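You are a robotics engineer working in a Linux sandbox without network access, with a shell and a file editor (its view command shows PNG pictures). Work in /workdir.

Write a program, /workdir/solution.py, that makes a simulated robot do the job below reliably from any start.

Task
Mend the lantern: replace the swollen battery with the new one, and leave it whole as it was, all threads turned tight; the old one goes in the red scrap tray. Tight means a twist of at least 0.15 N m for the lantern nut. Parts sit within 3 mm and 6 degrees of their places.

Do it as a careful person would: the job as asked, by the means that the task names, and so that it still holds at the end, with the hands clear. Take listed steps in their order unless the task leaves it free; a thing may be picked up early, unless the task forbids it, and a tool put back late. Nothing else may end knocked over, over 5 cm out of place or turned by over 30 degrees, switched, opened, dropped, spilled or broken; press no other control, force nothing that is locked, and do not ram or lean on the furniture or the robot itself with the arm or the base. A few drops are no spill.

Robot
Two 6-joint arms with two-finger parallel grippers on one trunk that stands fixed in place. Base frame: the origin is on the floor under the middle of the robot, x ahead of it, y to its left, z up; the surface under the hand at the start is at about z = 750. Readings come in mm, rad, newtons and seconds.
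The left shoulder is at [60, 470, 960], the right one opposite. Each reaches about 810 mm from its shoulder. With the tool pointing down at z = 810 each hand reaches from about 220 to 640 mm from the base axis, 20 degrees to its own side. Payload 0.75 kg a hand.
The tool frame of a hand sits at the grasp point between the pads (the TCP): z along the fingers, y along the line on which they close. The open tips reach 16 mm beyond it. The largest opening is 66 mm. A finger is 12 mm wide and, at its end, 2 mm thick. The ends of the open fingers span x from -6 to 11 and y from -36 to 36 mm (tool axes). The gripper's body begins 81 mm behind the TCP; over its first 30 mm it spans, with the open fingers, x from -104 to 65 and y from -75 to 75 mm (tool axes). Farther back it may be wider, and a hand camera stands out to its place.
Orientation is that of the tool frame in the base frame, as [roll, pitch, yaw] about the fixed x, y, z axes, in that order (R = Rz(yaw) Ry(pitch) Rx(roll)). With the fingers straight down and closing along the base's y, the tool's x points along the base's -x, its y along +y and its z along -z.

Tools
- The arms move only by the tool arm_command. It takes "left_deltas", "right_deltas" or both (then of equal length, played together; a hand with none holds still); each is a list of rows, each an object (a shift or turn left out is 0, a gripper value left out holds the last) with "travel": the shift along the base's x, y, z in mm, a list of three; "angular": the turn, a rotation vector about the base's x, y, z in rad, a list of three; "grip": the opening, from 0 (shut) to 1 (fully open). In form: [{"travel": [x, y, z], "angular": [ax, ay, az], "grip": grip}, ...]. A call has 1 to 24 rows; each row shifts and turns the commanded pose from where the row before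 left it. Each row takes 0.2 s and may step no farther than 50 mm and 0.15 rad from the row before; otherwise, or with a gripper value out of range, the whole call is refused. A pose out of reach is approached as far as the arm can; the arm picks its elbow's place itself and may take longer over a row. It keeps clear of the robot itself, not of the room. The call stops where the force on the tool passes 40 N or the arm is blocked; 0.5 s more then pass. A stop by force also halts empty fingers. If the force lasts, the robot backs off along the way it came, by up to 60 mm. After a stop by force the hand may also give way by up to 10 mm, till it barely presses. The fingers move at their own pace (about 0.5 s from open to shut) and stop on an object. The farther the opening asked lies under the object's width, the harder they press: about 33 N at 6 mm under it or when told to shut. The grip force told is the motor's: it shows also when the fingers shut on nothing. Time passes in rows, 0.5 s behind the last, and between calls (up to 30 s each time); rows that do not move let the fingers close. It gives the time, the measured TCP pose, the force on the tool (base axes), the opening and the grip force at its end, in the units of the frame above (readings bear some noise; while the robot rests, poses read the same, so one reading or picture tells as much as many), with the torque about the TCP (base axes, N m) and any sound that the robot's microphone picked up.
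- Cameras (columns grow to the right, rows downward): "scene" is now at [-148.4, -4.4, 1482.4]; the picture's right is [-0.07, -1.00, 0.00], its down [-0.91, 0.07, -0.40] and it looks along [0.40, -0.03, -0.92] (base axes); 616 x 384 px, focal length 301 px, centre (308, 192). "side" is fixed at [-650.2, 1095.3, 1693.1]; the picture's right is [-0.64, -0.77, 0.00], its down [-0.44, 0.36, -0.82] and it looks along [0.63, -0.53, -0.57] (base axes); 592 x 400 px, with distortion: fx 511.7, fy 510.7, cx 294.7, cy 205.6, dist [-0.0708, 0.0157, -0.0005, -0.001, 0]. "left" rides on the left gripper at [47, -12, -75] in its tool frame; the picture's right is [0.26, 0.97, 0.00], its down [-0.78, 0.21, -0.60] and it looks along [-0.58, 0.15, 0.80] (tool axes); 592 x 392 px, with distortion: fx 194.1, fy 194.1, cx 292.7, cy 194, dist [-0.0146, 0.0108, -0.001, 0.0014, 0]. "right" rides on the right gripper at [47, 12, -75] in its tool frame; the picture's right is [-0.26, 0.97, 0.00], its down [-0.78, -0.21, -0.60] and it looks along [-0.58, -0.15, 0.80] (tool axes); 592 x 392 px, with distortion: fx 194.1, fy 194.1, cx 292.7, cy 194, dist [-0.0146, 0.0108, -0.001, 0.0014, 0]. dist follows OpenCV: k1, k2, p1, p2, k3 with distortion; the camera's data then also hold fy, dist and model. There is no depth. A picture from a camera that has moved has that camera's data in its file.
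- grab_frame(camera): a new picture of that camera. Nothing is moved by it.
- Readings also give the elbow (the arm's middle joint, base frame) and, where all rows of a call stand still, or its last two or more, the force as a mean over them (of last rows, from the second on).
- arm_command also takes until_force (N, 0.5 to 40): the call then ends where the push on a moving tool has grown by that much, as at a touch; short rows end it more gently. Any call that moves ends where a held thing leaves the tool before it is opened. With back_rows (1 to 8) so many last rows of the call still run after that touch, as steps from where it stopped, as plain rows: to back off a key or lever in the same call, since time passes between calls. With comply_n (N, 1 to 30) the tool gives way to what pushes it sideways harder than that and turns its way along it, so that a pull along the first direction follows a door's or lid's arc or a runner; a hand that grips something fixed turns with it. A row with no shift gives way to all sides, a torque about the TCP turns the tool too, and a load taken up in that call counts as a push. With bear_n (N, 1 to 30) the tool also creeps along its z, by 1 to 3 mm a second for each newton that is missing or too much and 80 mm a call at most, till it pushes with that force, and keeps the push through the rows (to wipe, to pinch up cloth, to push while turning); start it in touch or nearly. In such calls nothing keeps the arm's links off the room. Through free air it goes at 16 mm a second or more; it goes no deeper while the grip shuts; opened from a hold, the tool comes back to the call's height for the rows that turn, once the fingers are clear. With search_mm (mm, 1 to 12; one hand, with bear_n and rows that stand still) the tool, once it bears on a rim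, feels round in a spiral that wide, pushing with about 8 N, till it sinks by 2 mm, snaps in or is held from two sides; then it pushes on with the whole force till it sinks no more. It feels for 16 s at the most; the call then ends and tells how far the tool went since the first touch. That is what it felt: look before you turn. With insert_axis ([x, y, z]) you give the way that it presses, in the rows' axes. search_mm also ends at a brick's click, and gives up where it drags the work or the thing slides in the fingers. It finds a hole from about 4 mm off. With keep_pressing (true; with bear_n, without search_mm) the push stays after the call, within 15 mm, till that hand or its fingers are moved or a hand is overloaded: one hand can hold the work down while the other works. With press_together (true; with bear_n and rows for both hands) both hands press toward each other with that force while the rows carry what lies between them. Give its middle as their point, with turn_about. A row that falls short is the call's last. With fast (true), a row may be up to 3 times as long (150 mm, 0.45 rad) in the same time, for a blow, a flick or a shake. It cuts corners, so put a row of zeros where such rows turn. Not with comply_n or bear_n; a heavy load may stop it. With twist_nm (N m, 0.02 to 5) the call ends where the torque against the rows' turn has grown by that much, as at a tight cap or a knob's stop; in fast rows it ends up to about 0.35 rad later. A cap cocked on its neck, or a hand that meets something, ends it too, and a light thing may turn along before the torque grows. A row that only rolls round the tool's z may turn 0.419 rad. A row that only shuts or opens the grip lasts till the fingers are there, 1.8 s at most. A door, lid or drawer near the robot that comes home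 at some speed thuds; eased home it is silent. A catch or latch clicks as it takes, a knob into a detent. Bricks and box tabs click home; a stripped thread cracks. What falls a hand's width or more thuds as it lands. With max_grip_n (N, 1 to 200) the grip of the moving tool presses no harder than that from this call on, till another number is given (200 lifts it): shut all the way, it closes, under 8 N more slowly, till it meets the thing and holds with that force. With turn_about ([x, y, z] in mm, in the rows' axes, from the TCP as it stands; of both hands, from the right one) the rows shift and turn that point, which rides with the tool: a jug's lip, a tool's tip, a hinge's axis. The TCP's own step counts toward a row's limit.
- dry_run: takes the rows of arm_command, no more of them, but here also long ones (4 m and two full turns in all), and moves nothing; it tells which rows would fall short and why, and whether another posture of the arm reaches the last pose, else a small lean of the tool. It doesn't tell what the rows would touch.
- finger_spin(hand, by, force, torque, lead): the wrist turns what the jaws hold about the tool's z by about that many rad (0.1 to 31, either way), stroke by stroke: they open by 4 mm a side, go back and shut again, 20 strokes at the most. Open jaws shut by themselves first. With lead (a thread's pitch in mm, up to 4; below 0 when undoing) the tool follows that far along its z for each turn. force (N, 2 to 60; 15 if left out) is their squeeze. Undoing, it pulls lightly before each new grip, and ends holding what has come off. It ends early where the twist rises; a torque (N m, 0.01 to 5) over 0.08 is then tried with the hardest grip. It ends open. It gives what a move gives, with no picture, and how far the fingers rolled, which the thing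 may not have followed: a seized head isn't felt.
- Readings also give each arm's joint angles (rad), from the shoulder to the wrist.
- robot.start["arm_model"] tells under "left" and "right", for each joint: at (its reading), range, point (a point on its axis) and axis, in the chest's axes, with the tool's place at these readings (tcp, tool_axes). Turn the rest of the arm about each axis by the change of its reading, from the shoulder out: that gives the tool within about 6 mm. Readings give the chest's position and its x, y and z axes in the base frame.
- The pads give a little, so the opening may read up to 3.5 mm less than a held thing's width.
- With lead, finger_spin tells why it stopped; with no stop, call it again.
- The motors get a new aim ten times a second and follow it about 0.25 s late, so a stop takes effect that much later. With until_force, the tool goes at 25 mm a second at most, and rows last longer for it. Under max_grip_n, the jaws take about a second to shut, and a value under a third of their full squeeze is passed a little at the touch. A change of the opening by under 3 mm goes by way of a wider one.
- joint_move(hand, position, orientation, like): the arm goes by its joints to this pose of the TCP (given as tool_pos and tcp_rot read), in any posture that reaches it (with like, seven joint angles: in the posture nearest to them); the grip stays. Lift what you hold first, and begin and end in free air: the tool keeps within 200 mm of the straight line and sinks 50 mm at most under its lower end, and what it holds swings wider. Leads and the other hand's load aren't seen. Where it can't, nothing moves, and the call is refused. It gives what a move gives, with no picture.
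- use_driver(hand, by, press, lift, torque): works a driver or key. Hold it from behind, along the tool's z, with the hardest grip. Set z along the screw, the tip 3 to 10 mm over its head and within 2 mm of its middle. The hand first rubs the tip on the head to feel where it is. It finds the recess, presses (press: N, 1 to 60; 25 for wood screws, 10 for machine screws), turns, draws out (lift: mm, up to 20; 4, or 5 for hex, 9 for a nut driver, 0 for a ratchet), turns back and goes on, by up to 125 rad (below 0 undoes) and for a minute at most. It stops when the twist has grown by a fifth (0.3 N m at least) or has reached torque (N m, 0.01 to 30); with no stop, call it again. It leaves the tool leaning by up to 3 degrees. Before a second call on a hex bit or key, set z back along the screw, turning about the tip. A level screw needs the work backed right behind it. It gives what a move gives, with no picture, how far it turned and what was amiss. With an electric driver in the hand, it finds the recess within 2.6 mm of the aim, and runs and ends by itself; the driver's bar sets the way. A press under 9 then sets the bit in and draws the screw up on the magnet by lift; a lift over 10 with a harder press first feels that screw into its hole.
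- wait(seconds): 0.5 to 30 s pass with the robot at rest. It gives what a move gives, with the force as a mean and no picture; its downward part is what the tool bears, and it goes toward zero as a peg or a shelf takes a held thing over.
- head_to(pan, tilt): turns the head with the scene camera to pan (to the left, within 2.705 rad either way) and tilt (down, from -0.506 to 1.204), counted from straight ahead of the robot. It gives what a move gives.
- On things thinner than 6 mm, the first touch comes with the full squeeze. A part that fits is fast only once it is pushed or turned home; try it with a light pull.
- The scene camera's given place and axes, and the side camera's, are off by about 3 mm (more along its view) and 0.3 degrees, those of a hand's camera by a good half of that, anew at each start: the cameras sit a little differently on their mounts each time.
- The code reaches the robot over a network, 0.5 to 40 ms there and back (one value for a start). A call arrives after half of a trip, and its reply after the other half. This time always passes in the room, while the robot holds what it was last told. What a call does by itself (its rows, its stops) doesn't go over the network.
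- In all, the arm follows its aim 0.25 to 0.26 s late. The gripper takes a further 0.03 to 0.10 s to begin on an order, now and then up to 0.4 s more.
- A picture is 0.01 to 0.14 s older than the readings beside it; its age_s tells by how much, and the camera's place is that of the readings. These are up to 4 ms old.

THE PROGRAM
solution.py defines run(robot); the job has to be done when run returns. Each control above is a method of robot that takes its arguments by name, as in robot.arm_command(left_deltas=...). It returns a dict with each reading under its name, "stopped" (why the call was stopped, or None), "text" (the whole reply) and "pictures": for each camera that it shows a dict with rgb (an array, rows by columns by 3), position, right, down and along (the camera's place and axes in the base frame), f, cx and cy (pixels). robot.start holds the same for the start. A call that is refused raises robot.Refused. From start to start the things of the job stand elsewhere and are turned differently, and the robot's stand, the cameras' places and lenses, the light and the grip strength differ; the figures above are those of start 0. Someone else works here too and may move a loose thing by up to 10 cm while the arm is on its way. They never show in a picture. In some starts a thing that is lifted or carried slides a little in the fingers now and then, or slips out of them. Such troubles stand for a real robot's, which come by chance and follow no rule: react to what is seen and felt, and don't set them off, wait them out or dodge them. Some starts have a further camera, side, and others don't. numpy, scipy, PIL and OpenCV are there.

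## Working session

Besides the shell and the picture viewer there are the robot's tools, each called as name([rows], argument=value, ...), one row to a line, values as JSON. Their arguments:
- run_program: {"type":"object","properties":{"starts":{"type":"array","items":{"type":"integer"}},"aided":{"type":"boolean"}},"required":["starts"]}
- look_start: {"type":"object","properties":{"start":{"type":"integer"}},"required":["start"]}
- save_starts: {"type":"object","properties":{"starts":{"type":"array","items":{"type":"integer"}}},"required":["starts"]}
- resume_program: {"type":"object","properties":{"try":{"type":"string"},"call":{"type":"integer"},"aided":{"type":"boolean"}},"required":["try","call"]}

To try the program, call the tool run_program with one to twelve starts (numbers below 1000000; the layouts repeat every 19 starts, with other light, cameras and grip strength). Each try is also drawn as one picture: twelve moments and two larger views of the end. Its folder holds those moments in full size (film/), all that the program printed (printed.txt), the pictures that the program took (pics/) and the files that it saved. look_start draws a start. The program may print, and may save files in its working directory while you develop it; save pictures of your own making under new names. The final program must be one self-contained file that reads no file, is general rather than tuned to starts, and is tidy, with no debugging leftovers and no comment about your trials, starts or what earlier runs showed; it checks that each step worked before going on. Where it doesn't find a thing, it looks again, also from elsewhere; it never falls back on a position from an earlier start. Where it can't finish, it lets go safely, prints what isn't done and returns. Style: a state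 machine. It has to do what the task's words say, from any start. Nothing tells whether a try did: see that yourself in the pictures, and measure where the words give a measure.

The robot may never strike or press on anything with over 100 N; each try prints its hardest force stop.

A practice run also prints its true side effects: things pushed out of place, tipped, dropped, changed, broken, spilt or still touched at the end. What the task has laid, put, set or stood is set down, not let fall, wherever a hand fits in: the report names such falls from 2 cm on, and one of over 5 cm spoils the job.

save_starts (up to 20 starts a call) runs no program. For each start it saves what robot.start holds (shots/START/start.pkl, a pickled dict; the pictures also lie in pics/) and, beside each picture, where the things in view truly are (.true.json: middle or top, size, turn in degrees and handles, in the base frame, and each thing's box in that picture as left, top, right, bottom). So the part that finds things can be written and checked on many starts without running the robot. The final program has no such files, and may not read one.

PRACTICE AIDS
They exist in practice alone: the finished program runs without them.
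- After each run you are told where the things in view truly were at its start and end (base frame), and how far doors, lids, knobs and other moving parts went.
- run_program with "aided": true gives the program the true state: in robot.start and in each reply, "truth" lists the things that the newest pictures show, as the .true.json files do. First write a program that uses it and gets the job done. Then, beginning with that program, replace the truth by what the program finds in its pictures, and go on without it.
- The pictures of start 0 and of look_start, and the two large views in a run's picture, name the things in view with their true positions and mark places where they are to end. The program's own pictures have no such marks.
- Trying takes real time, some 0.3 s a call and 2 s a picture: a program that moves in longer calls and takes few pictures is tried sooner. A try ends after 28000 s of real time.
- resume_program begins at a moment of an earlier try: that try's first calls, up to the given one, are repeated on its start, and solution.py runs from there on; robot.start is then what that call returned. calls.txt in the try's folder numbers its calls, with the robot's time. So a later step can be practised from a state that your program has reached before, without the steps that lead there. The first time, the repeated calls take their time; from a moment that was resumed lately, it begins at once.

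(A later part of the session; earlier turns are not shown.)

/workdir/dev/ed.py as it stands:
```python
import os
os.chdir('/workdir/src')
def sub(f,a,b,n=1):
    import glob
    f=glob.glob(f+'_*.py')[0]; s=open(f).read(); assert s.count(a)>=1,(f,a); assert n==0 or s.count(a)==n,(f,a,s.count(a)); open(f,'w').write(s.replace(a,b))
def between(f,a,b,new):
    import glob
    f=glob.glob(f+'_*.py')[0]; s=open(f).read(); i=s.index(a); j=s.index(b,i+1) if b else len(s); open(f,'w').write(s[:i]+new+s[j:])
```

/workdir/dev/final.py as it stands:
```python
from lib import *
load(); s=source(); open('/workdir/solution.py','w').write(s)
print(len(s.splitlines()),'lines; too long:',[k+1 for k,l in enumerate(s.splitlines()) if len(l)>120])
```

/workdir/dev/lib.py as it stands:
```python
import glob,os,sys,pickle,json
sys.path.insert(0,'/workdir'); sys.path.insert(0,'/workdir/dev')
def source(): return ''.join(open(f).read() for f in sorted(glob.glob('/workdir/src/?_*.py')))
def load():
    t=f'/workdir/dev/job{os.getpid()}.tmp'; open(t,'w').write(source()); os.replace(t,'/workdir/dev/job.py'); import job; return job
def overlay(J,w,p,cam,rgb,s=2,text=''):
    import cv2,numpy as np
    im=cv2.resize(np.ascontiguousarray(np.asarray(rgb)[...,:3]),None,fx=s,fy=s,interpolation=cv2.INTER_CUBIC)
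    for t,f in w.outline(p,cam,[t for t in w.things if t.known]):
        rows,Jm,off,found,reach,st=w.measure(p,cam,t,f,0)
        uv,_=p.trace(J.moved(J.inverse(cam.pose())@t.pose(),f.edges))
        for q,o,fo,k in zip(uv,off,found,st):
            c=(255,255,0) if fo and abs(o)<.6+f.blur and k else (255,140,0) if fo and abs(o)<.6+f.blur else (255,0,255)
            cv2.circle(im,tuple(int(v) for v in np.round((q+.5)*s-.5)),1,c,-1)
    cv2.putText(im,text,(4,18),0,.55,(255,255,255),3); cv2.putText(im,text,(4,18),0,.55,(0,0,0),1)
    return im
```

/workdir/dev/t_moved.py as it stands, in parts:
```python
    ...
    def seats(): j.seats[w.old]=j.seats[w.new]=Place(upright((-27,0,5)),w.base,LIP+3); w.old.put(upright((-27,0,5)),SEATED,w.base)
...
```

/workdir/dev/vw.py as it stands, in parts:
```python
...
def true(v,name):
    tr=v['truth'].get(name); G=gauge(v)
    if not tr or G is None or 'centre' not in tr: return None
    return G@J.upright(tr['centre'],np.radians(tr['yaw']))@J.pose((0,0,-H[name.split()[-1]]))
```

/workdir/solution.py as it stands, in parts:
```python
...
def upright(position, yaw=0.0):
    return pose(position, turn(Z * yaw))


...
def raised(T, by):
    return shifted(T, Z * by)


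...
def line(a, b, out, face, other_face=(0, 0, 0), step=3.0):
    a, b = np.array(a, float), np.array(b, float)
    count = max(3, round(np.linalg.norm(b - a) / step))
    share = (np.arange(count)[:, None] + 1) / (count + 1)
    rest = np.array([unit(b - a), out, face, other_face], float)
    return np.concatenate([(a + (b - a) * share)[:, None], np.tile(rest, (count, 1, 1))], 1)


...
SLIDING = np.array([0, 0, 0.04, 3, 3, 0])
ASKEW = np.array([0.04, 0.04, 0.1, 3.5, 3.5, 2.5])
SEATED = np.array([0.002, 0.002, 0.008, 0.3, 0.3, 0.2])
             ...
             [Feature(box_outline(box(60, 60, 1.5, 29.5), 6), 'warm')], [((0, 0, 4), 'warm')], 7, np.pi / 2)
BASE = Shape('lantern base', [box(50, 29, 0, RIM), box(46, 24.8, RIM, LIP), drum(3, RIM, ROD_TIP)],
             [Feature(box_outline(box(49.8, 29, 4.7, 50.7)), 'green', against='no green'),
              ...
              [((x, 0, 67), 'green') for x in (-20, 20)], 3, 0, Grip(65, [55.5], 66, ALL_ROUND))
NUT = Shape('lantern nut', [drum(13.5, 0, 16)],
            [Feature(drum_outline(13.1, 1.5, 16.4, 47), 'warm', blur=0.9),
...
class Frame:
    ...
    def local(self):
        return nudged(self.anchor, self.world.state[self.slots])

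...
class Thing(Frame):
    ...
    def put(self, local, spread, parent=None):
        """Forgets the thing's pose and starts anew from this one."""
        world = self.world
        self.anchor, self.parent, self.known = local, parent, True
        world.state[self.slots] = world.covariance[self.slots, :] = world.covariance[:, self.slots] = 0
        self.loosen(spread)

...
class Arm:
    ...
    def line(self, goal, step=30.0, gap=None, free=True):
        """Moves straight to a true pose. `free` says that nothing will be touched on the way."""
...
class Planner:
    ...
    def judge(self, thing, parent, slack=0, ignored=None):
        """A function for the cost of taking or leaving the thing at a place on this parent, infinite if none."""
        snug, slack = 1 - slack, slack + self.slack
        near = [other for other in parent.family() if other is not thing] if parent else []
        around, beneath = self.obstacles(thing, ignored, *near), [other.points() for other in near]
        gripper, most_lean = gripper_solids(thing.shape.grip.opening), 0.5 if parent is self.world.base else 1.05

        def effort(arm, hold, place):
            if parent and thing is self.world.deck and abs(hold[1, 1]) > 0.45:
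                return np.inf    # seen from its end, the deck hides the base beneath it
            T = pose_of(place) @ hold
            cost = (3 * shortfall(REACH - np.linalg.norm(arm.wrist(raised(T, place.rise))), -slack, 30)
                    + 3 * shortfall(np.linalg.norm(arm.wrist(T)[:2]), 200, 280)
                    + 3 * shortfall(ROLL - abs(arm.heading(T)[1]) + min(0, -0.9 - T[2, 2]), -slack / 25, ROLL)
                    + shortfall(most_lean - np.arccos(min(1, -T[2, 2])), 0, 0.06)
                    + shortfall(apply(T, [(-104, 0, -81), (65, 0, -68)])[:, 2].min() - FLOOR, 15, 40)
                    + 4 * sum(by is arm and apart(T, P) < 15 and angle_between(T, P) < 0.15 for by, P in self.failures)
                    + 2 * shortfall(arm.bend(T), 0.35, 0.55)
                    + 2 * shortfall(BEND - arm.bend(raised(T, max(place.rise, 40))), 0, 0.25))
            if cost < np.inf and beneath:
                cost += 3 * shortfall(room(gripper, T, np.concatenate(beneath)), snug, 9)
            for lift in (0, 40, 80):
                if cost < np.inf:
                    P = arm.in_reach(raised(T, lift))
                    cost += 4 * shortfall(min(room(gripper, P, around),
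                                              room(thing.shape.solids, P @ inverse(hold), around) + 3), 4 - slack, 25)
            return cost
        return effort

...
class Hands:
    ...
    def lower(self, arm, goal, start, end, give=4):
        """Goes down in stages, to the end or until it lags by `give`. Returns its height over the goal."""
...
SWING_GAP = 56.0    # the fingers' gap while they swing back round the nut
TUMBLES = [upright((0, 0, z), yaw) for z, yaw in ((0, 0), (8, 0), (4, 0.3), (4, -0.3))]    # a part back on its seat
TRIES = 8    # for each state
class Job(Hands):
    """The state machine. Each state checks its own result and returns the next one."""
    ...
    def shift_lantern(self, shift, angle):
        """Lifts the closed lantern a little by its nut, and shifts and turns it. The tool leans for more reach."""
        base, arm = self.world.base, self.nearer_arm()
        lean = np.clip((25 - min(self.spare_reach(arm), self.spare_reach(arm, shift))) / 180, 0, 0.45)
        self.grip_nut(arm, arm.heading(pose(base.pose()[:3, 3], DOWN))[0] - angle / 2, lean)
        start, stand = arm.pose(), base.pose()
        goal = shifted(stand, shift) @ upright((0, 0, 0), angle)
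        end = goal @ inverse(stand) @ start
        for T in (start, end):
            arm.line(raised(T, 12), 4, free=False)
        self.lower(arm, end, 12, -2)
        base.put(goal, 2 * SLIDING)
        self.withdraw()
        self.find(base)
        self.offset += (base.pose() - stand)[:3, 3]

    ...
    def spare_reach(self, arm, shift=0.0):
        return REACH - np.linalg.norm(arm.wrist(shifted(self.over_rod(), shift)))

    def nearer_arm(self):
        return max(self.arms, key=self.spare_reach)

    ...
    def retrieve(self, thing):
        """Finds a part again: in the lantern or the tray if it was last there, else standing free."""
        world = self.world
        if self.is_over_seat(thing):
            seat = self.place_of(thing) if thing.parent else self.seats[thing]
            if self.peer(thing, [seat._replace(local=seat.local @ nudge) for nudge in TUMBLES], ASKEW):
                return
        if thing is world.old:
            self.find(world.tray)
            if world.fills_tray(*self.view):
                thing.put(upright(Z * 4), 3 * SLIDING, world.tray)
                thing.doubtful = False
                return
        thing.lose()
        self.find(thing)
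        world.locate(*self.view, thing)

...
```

```bash
cd /workdir/dev; python - <<'E'
from ed import *
sub('h',"""            arm.line(raised(T, 12), 4, free=False)
        self.lower(arm, end, 12, -2)
""","""            arm.line(raised(T, HOIST), 4, free=False)
        self.lower(arm, end, HOIST, -2)
""")
sub('h',"""TUMBLES = [""","""HOIST = 24.0    # the lift that keeps the lantern's foot off the board although the arm sags under it
TUMBLES = [""")
sub('h',"""for nudge in TUMBLES], ASKEW):
                return
""","""for nudge in TUMBLES], ASKEW):
                if (thing.local() - self.seats[thing].local)[2, 3] < 2:    # this deep, only the seat has room for it
                    thing.put(self.seats[thing].local, 2 * SEATED, world.base)
                return
""")
sub('f',"snug, slack = 1 - slack, slack + self.slack","snug, slack = 1 - slack - self.slack / 2, slack + self.slack")
E
cd /workdir/dev; export OMP_NUM_THREADS=1; python t_1143.py 0 | head -10; cat > t_far.py <<'E'
from lib import *
J=load(); from job import *
import glob
for k in range(19):
    class Rb: start=pickle.load(open(f'/workdir/shots/{k}/start.pkl','rb'))
    j=Job(Rb); tr={t['name']:t for t in json.load(open(glob.glob(f'/workdir/shots/{k}/**/*scene*.true.json',recursive=True)[0]))['things']}
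    b=tr.get('lantern base') or tr.get('lantern nut')
    if not b: print(k,'?'); continue
    j.world.base.put(upright((*b['centre'][:2],756),0),SLIDING); print(k,b['centre'][:2],round(j.spare_reach(j.nearer_arm())),end=' | ')
E
python t_far.py; python final.py; cat stub_shift.txt >> ../solution.py
```

```text
leaflet 271.0 [451.14  43.78 756.  ]
seat local [-27.   0.   5.] [0. 0. 0.] holds [2, 2, 4]
['repair board', 'scrap tray', 'lantern base', 'swollen battery', 'lantern deck', 'lantern globe', 'lantern nut', 'new battery']
gaze local [-26.21  -1.22   4.36] [ 0.01  0.01 -0.02] holds [1, 1, 4]
['lantern base', 'swollen battery', 'lantern deck', 'new battery']
down local [-27.05   0.76   1.77] [ 0.01 -0.    0.01] holds [0, 0, 0]
peer local [-27.   0.   5.] [0. 0. 0.] holds [2, 2, 4]
270 local [-26.89  -0.29   4.87] [0. 0. 0.] holds [2, 2, 4]
272 local [-26.77  -0.46   4.79] [0. 0. 0.] holds [1, 2, 4]
274 local [-26.67  -0.59   4.73] [0. 0. 0.] holds [1, 2, 4]
0 [274.0, 182.0] 203 | 1 [310.0, 65.0] 94 | 2 [352.0, 116.0] 110 | 3 [495.0, 166.0] 42 | 4 [330.0, 60.0] 80 | 5 [302.0, 188.0] 191 | 6 [335.0, 29.0] 52 | 7 [366.0, 134.0] 114 | 8 [366.0, 276.0] 199 | 9 [402.0, 46.0] 28 | 10 [330.0, 28.0] 54 | 11 [406.0, 86.0] 55 | 12 [487.0, 114.0] 18 | 13 [315.0, 81.0] 104 | 14 [457.0, 59.0] 3 | 15 [357.0, 118.0] 108 | 16 [312.0, 57.0] 86 | 17 [341.0, 246.0] 202 | 18 [297.0, 112.0] 138 | 1945 lines; too long: []
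```

run_program(starts=[1154,1152], aided=true)

```text
start 1154: the program ran to its end; ended at 92 s after 85 calls; force stops 0; side effects: none; picture: runs/042_start1154/film.png
truly, at the start (base frame, mm): lantern base middle [457.0, 59.0, 830.0], turned -99.0 degrees; new battery middle [462.0, -61.0, 788.0], turned 97.0 degrees; lantern deck middle [458.0, 58.0, 845.0], turned -99.0 degrees; lantern globe middle [458.0, 58.0, 864.0], turned -99.0 degrees; lantern nut middle [458.0, 58.0, 906.0], turned -99.0 degrees; red scrap tray inside top [447.0, -250.0, 754.0], turned -106.0 degrees; red scrap tray middle [447.0, -250.0, 765.0], turned -106.0 degrees; blue repair board middle [463.0, 55.0, 754.0], turned -93.0 degrees; tweezers middle [629.0, -78.0, 755.0], turned 76.0 degrees; tweezer leaf middle [631.0, -91.0, 754.0], turned to -0.0 degrees (shut 0.0, open 4.0); lantern leaflet middle [456.0, 505.0, 883.0], turned -93.0 degrees; driver chip middle [633.0, 30.0, 751.0], turned -50.0 degrees
truly, at the end (base frame, mm): lantern base middle [455.0, 60.0, 830.0], turned -99.0 degrees; new battery middle [462.0, -61.0, 788.0], turned 97.0 degrees; lantern deck middle [456.0, 60.0, 845.0], turned -99.0 degrees; lantern globe middle [456.0, 60.0, 864.0], turned -99.0 degrees; lantern nut middle [456.0, 60.0, 906.0], turned -99.0 degrees; red scrap tray inside top [447.0, -250.0, 754.0], turned -106.0 degrees; lantern leaflet middle [456.0, 505.0, 883.0], turned -93.0 degrees; red scrap tray middle [447.0, -250.0, 765.0], turned -106.0 degrees
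truly, parts that move: tweezer leaf turns from 0 (shut) to 4 (open) degrees: -0 at the start, -0 to -0 on the way, -0 at the end
926.5] line tcp [440.9  81.9 923.6] gap 26.6 [('lantern base', {'centre': [436.0, 84.0, 831.0], 'tilt': 0, 'foot_top_z': [756.0, 905.0]}), ('lantern nut', {'centre': [437.0, 84.0, 906.0], 'tilt': 0, 'foot_top_z': [898.0, 914.0]})]
goal [441.6  81.5 921.3] line tcp [441.3  82.  923.4] gap 26.6 [('lantern base', {'centre': [436.0, 84.0, 830.0], 'tilt': 0, 'foot_top_z': [756.0, 905.0]}), ('lantern nut', {'centre': [438.0, 84.0, 906.0], 'tilt': 0, 'foot_top_z': [898.0, 914.0]})]
offset [-20.7  25.7   0. ]
closed tcp [440.4  82.5 920.5] gap 26.6 [('lantern base', {'centre': [436.0, 84.0, 830.0], 'tilt': 0, 'foot_top_z': [756.0, 905.0]}), ('lantern nut', {'centre': [437.0, 84.0, 906.0], 'tilt': 0, 'foot_top_z': [898.0, 914.0]})]
goal [440.4  82.5 944.5] line tcp [439.1  83.  933.9] gap 26.6 [('lantern base', {'centre': [434.0, 86.0, 844.0], 'tilt': 1, 'foot_top_z': [769.0, 919.0]}), ('lantern nut', {'centre': [436.0, 85.0, 919.0], 'tilt': 1, 'foot_top_z': [911.0, 928.0]})]
goal [461.1  56.9 944.5] line tcp [461.3  56.8 936.7] gap 26.6 [('lantern base', {'centre': [456.0, 59.0, 846.0], 'tilt': 1, 'foot_top_z': [772.0, 921.0]}), ('lantern nut', {'centre': [458.0, 58.0, 922.0], 'tilt': 1, 'foot_top_z': [914.0, 930.0]})]
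goal [461.1  56.9 939.3] line tcp [460.1  57.5 926.9] gap 26.6 [('lantern base', {'centre': [455.0, 60.0, 837.0], 'tilt': 1, 'foot_top_z': [762.0, 912.0]}), ('lantern nut', {'centre': [457.0, 59.0, 912.0], 'tilt': 1, 'foot_top_z': [904.0, 921.0]})]
goal [461.1  56.9 934.1] line tcp [460.9  56.9 924. ] gap 26.6 [('lantern base', {'centre': [456.0, 59.0, 834.0], 'tilt': 0, 'foot_top_z': [759.0, 909.0]}), ('lantern nut', {'centre': [457.0, 59.0, 910.0], 'tilt': 0, 'foot_top_z': [901.0, 918.0]})]
goal [461.1  56.9 928.9] line tcp [459.8  58.1 921.3] gap 26.6 [('lantern base', {'centre': [455.0, 61.0, 831.0], 'tilt': 1, 'foot_top_z': [756.0, 906.0]}), ('lantern nut', {'centre': [456.0, 60.0, 907.0], 'tilt': 1, 'foot_top_z': [898.0, 915.0]})]
goal [461.1  56.9 923.7] line tcp [460.   58.  920.9] gap 26.6 [('lantern base', {'centre': [455.0, 60.0, 831.0], 'tilt': 0, 'foot_top_z': [756.0, 905.0]}), ('lantern nut', {'centre': [457.0, 60.0, 906.0], 'tilt': 0, 'foot_top_z': [898.0, 914.0]})]
goal [461.1  56.9 918.5] line tcp [461.1  57.8 920.4] gap 26.6 [('lantern base', {'centre': [456.0, 60.0, 831.0], 'tilt': 1, 'foot_top_z': [756.0, 905.0]}), ('lantern nut', {'centre': [457.0, 59.0, 906.0], 'tilt': 1, 'foot_top_z': [898.0, 914.0]})]
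offset [-2.3  1.8  0. ]

start 1152: the program ran to its end; ended at 18 s after 13 calls; force stops 0; side effects: none; picture: runs/042_start1152/film.png
truly, at the start (base frame, mm): lantern base middle [487.0, 114.0, 830.0], turned -81.0 degrees; new battery middle [524.0, 262.0, 788.0], turned -149.0 degrees; lantern deck middle [488.0, 114.0, 845.0], turned -81.0 degrees; lantern globe middle [488.0, 114.0, 864.0], turned -81.0 degrees; lantern nut middle [488.0, 114.0, 906.0], turned -81.0 degrees; red scrap tray inside top [522.0, -200.0, 754.0], turned -84.0 degrees; blue repair board middle [480.0, 147.0, 754.0], turned -92.0 degrees; red scrap tray middle [522.0, -200.0, 765.0], turned -84.0 degrees
truly, at the end (base frame, mm): lantern base middle [487.0, 114.0, 830.0], turned -81.0 degrees; new battery middle [524.0, 262.0, 788.0], turned -149.0 degrees; lantern deck middle [488.0, 114.0, 845.0], turned -81.0 degrees; lantern globe middle [488.0, 114.0, 864.0], turned -81.0 degrees; lantern nut middle [488.0, 114.0, 906.0], turned -81.0 degrees; red scrap tray inside top [522.0, -200.0, 754.0], turned -84.0 degrees; blue repair board middle [480.0, 147.0, 754.0], turned -92.0 degrees; driver chip middle [633.0, 130.0, 751.0], turned -50.0 degrees; red probe lead middle [655.0, 112.0, 753.0]; red tester clip middle [684.0, 252.0, 755.0], turned -98.0 degrees; black probe lead middle [696.0, 219.0, 754.0]; red probe plug middle [695.0, 224.0, 754.0], turned -98.0 degrees; tweezers middle [629.0, 22.0, 755.0], turned 76.0 degrees; tweezer leaf middle [631.0, 9.0, 754.0], turned to -0.0 degrees (shut 0.0, open 4.0); black tester clip middle [696.0, 309.0, 755.0], turned -56.0 degrees; red test probe middle [694.0, 96.0, 755.0], turned 97.0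 degrees
truly, parts that move: tweezer leaf turns from 0 (shut) to 4 (open) degrees: -0 at the start, -0 to -0 on the way, -0 at the end
offset [0. 0. 0.]
```

```bash
cd /workdir/dev; python final.py; for s in 1154 1152; do cat ../runs/042_start$s/printed.txt | sed "s/'lantern //g; s/'foot_top_z'/ft/g; s/'centre': //g" | cut -c1-130; echo; done
```

```text
1945 lines; too long: []
closed tcp [461.6  56.5 923.3] gap 26.6 [(base', {[457.0, 58.0, 830.0], 'tilt': 0, ft: [756.0, 905.0]}), (nut', {[458.0, 58.0, 906
goal [461.6  56.5 947.3] line tcp [461.   56.6 943.6] gap 26.6 [(base', {[456.0, 59.0, 851.0], 'tilt': 0, ft: [776.0, 925.0]}), (n
goal [441.6  81.5 947.3] line tcp [439.6  82.3 938.8] gap 26.6 [(base', {[434.0, 85.0, 846.0], 'tilt': 1, ft: [771.0, 921.0]}), (n
goal [441.6  81.5 942.1] line tcp [439.6  82.2 934.2] gap 26.6 [(base', {[434.0, 85.0, 841.0], 'tilt': 1, ft: [766.0, 916.0]}), (n
goal [441.6  81.5 936.9] line tcp [440.   82.2 931.5] gap 26.6 [(base', {[435.0, 85.0, 838.0], 'tilt': 1, ft: [764.0, 913.0]}), (n
goal [441.6  81.5 931.7] line tcp [440.   82.4 927.2] gap 26.6 [(base', {[435.0, 85.0, 834.0], 'tilt': 0, ft: [760.0, 909.0]}), (n
goal [441.6  81.5 926.5] line tcp [440.9  81.9 923.6] gap 26.6 [(base', {[436.0, 84.0, 831.0], 'tilt': 0, ft: [756.0, 905.0]}), (n
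goal [441.6  81.5 921.3] line tcp [441.3  82.  923.4] gap 26.6 [(base', {[436.0, 84.0, 830.0], 'tilt': 0, ft: [756.0, 905.0]}), (n
offset [-20.7  25.7   0. ]
closed tcp [440.4  82.5 920.5] gap 26.6 [(base', {[436.0, 84.0, 830.0], 'tilt': 0, ft: [756.0, 905.0]}), (nut', {[437.0, 84.0, 906
goal [440.4  82.5 944.5] line tcp [439.1  83.  933.9] gap 26.6 [(base', {[434.0, 86.0, 844.0], 'tilt': 1, ft: [769.0, 919.0]}), (n
goal [461.1  56.9 944.5] line tcp [461.3  56.8 936.7] gap 26.6 [(base', {[456.0, 59.0, 846.0], 'tilt': 1, ft: [772.0, 921.0]}), (n
goal [461.1  56.9 939.3] line tcp [460.1  57.5 926.9] gap 26.6 [(base', {[455.0, 60.0, 837.0], 'tilt': 1, ft: [762.0, 912.0]}), (n
goal [461.1  56.9 934.1] line tcp [460.9  56.9 924. ] gap 26.6 [(base', {[456.0, 59.0, 834.0], 'tilt': 0, ft: [759.0, 909.0]}), (n
goal [461.1  56.9 928.9] line tcp [459.8  58.1 921.3] gap 26.6 [(base', {[455.0, 61.0, 831.0], 'tilt': 1, ft: [756.0, 906.0]}), (n
goal [461.1  56.9 923.7] line tcp [460.   58.  920.9] gap 26.6 [(base', {[455.0, 60.0, 831.0], 'tilt': 0, ft: [756.0, 905.0]}), (n
goal [461.1  56.9 918.5] line tcp [461.1  57.8 920.4] gap 26.6 [(base', {[456.0, 60.0, 831.0], 'tilt': 1, ft: [756.0, 905.0]}), (n
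offset [-2.3  1.8  0. ]

offset [0. 0. 0.]
```

```bash
cd /workdir; cp -r src src_v12; cd dev; python final.py; cd ..; python -m py_compile solution.py && tail -4 solution.py; grep -c "truth" solution.py
```

```text
1945 lines; too long: []


def run(robot):
    Job(robot).run()
0
```

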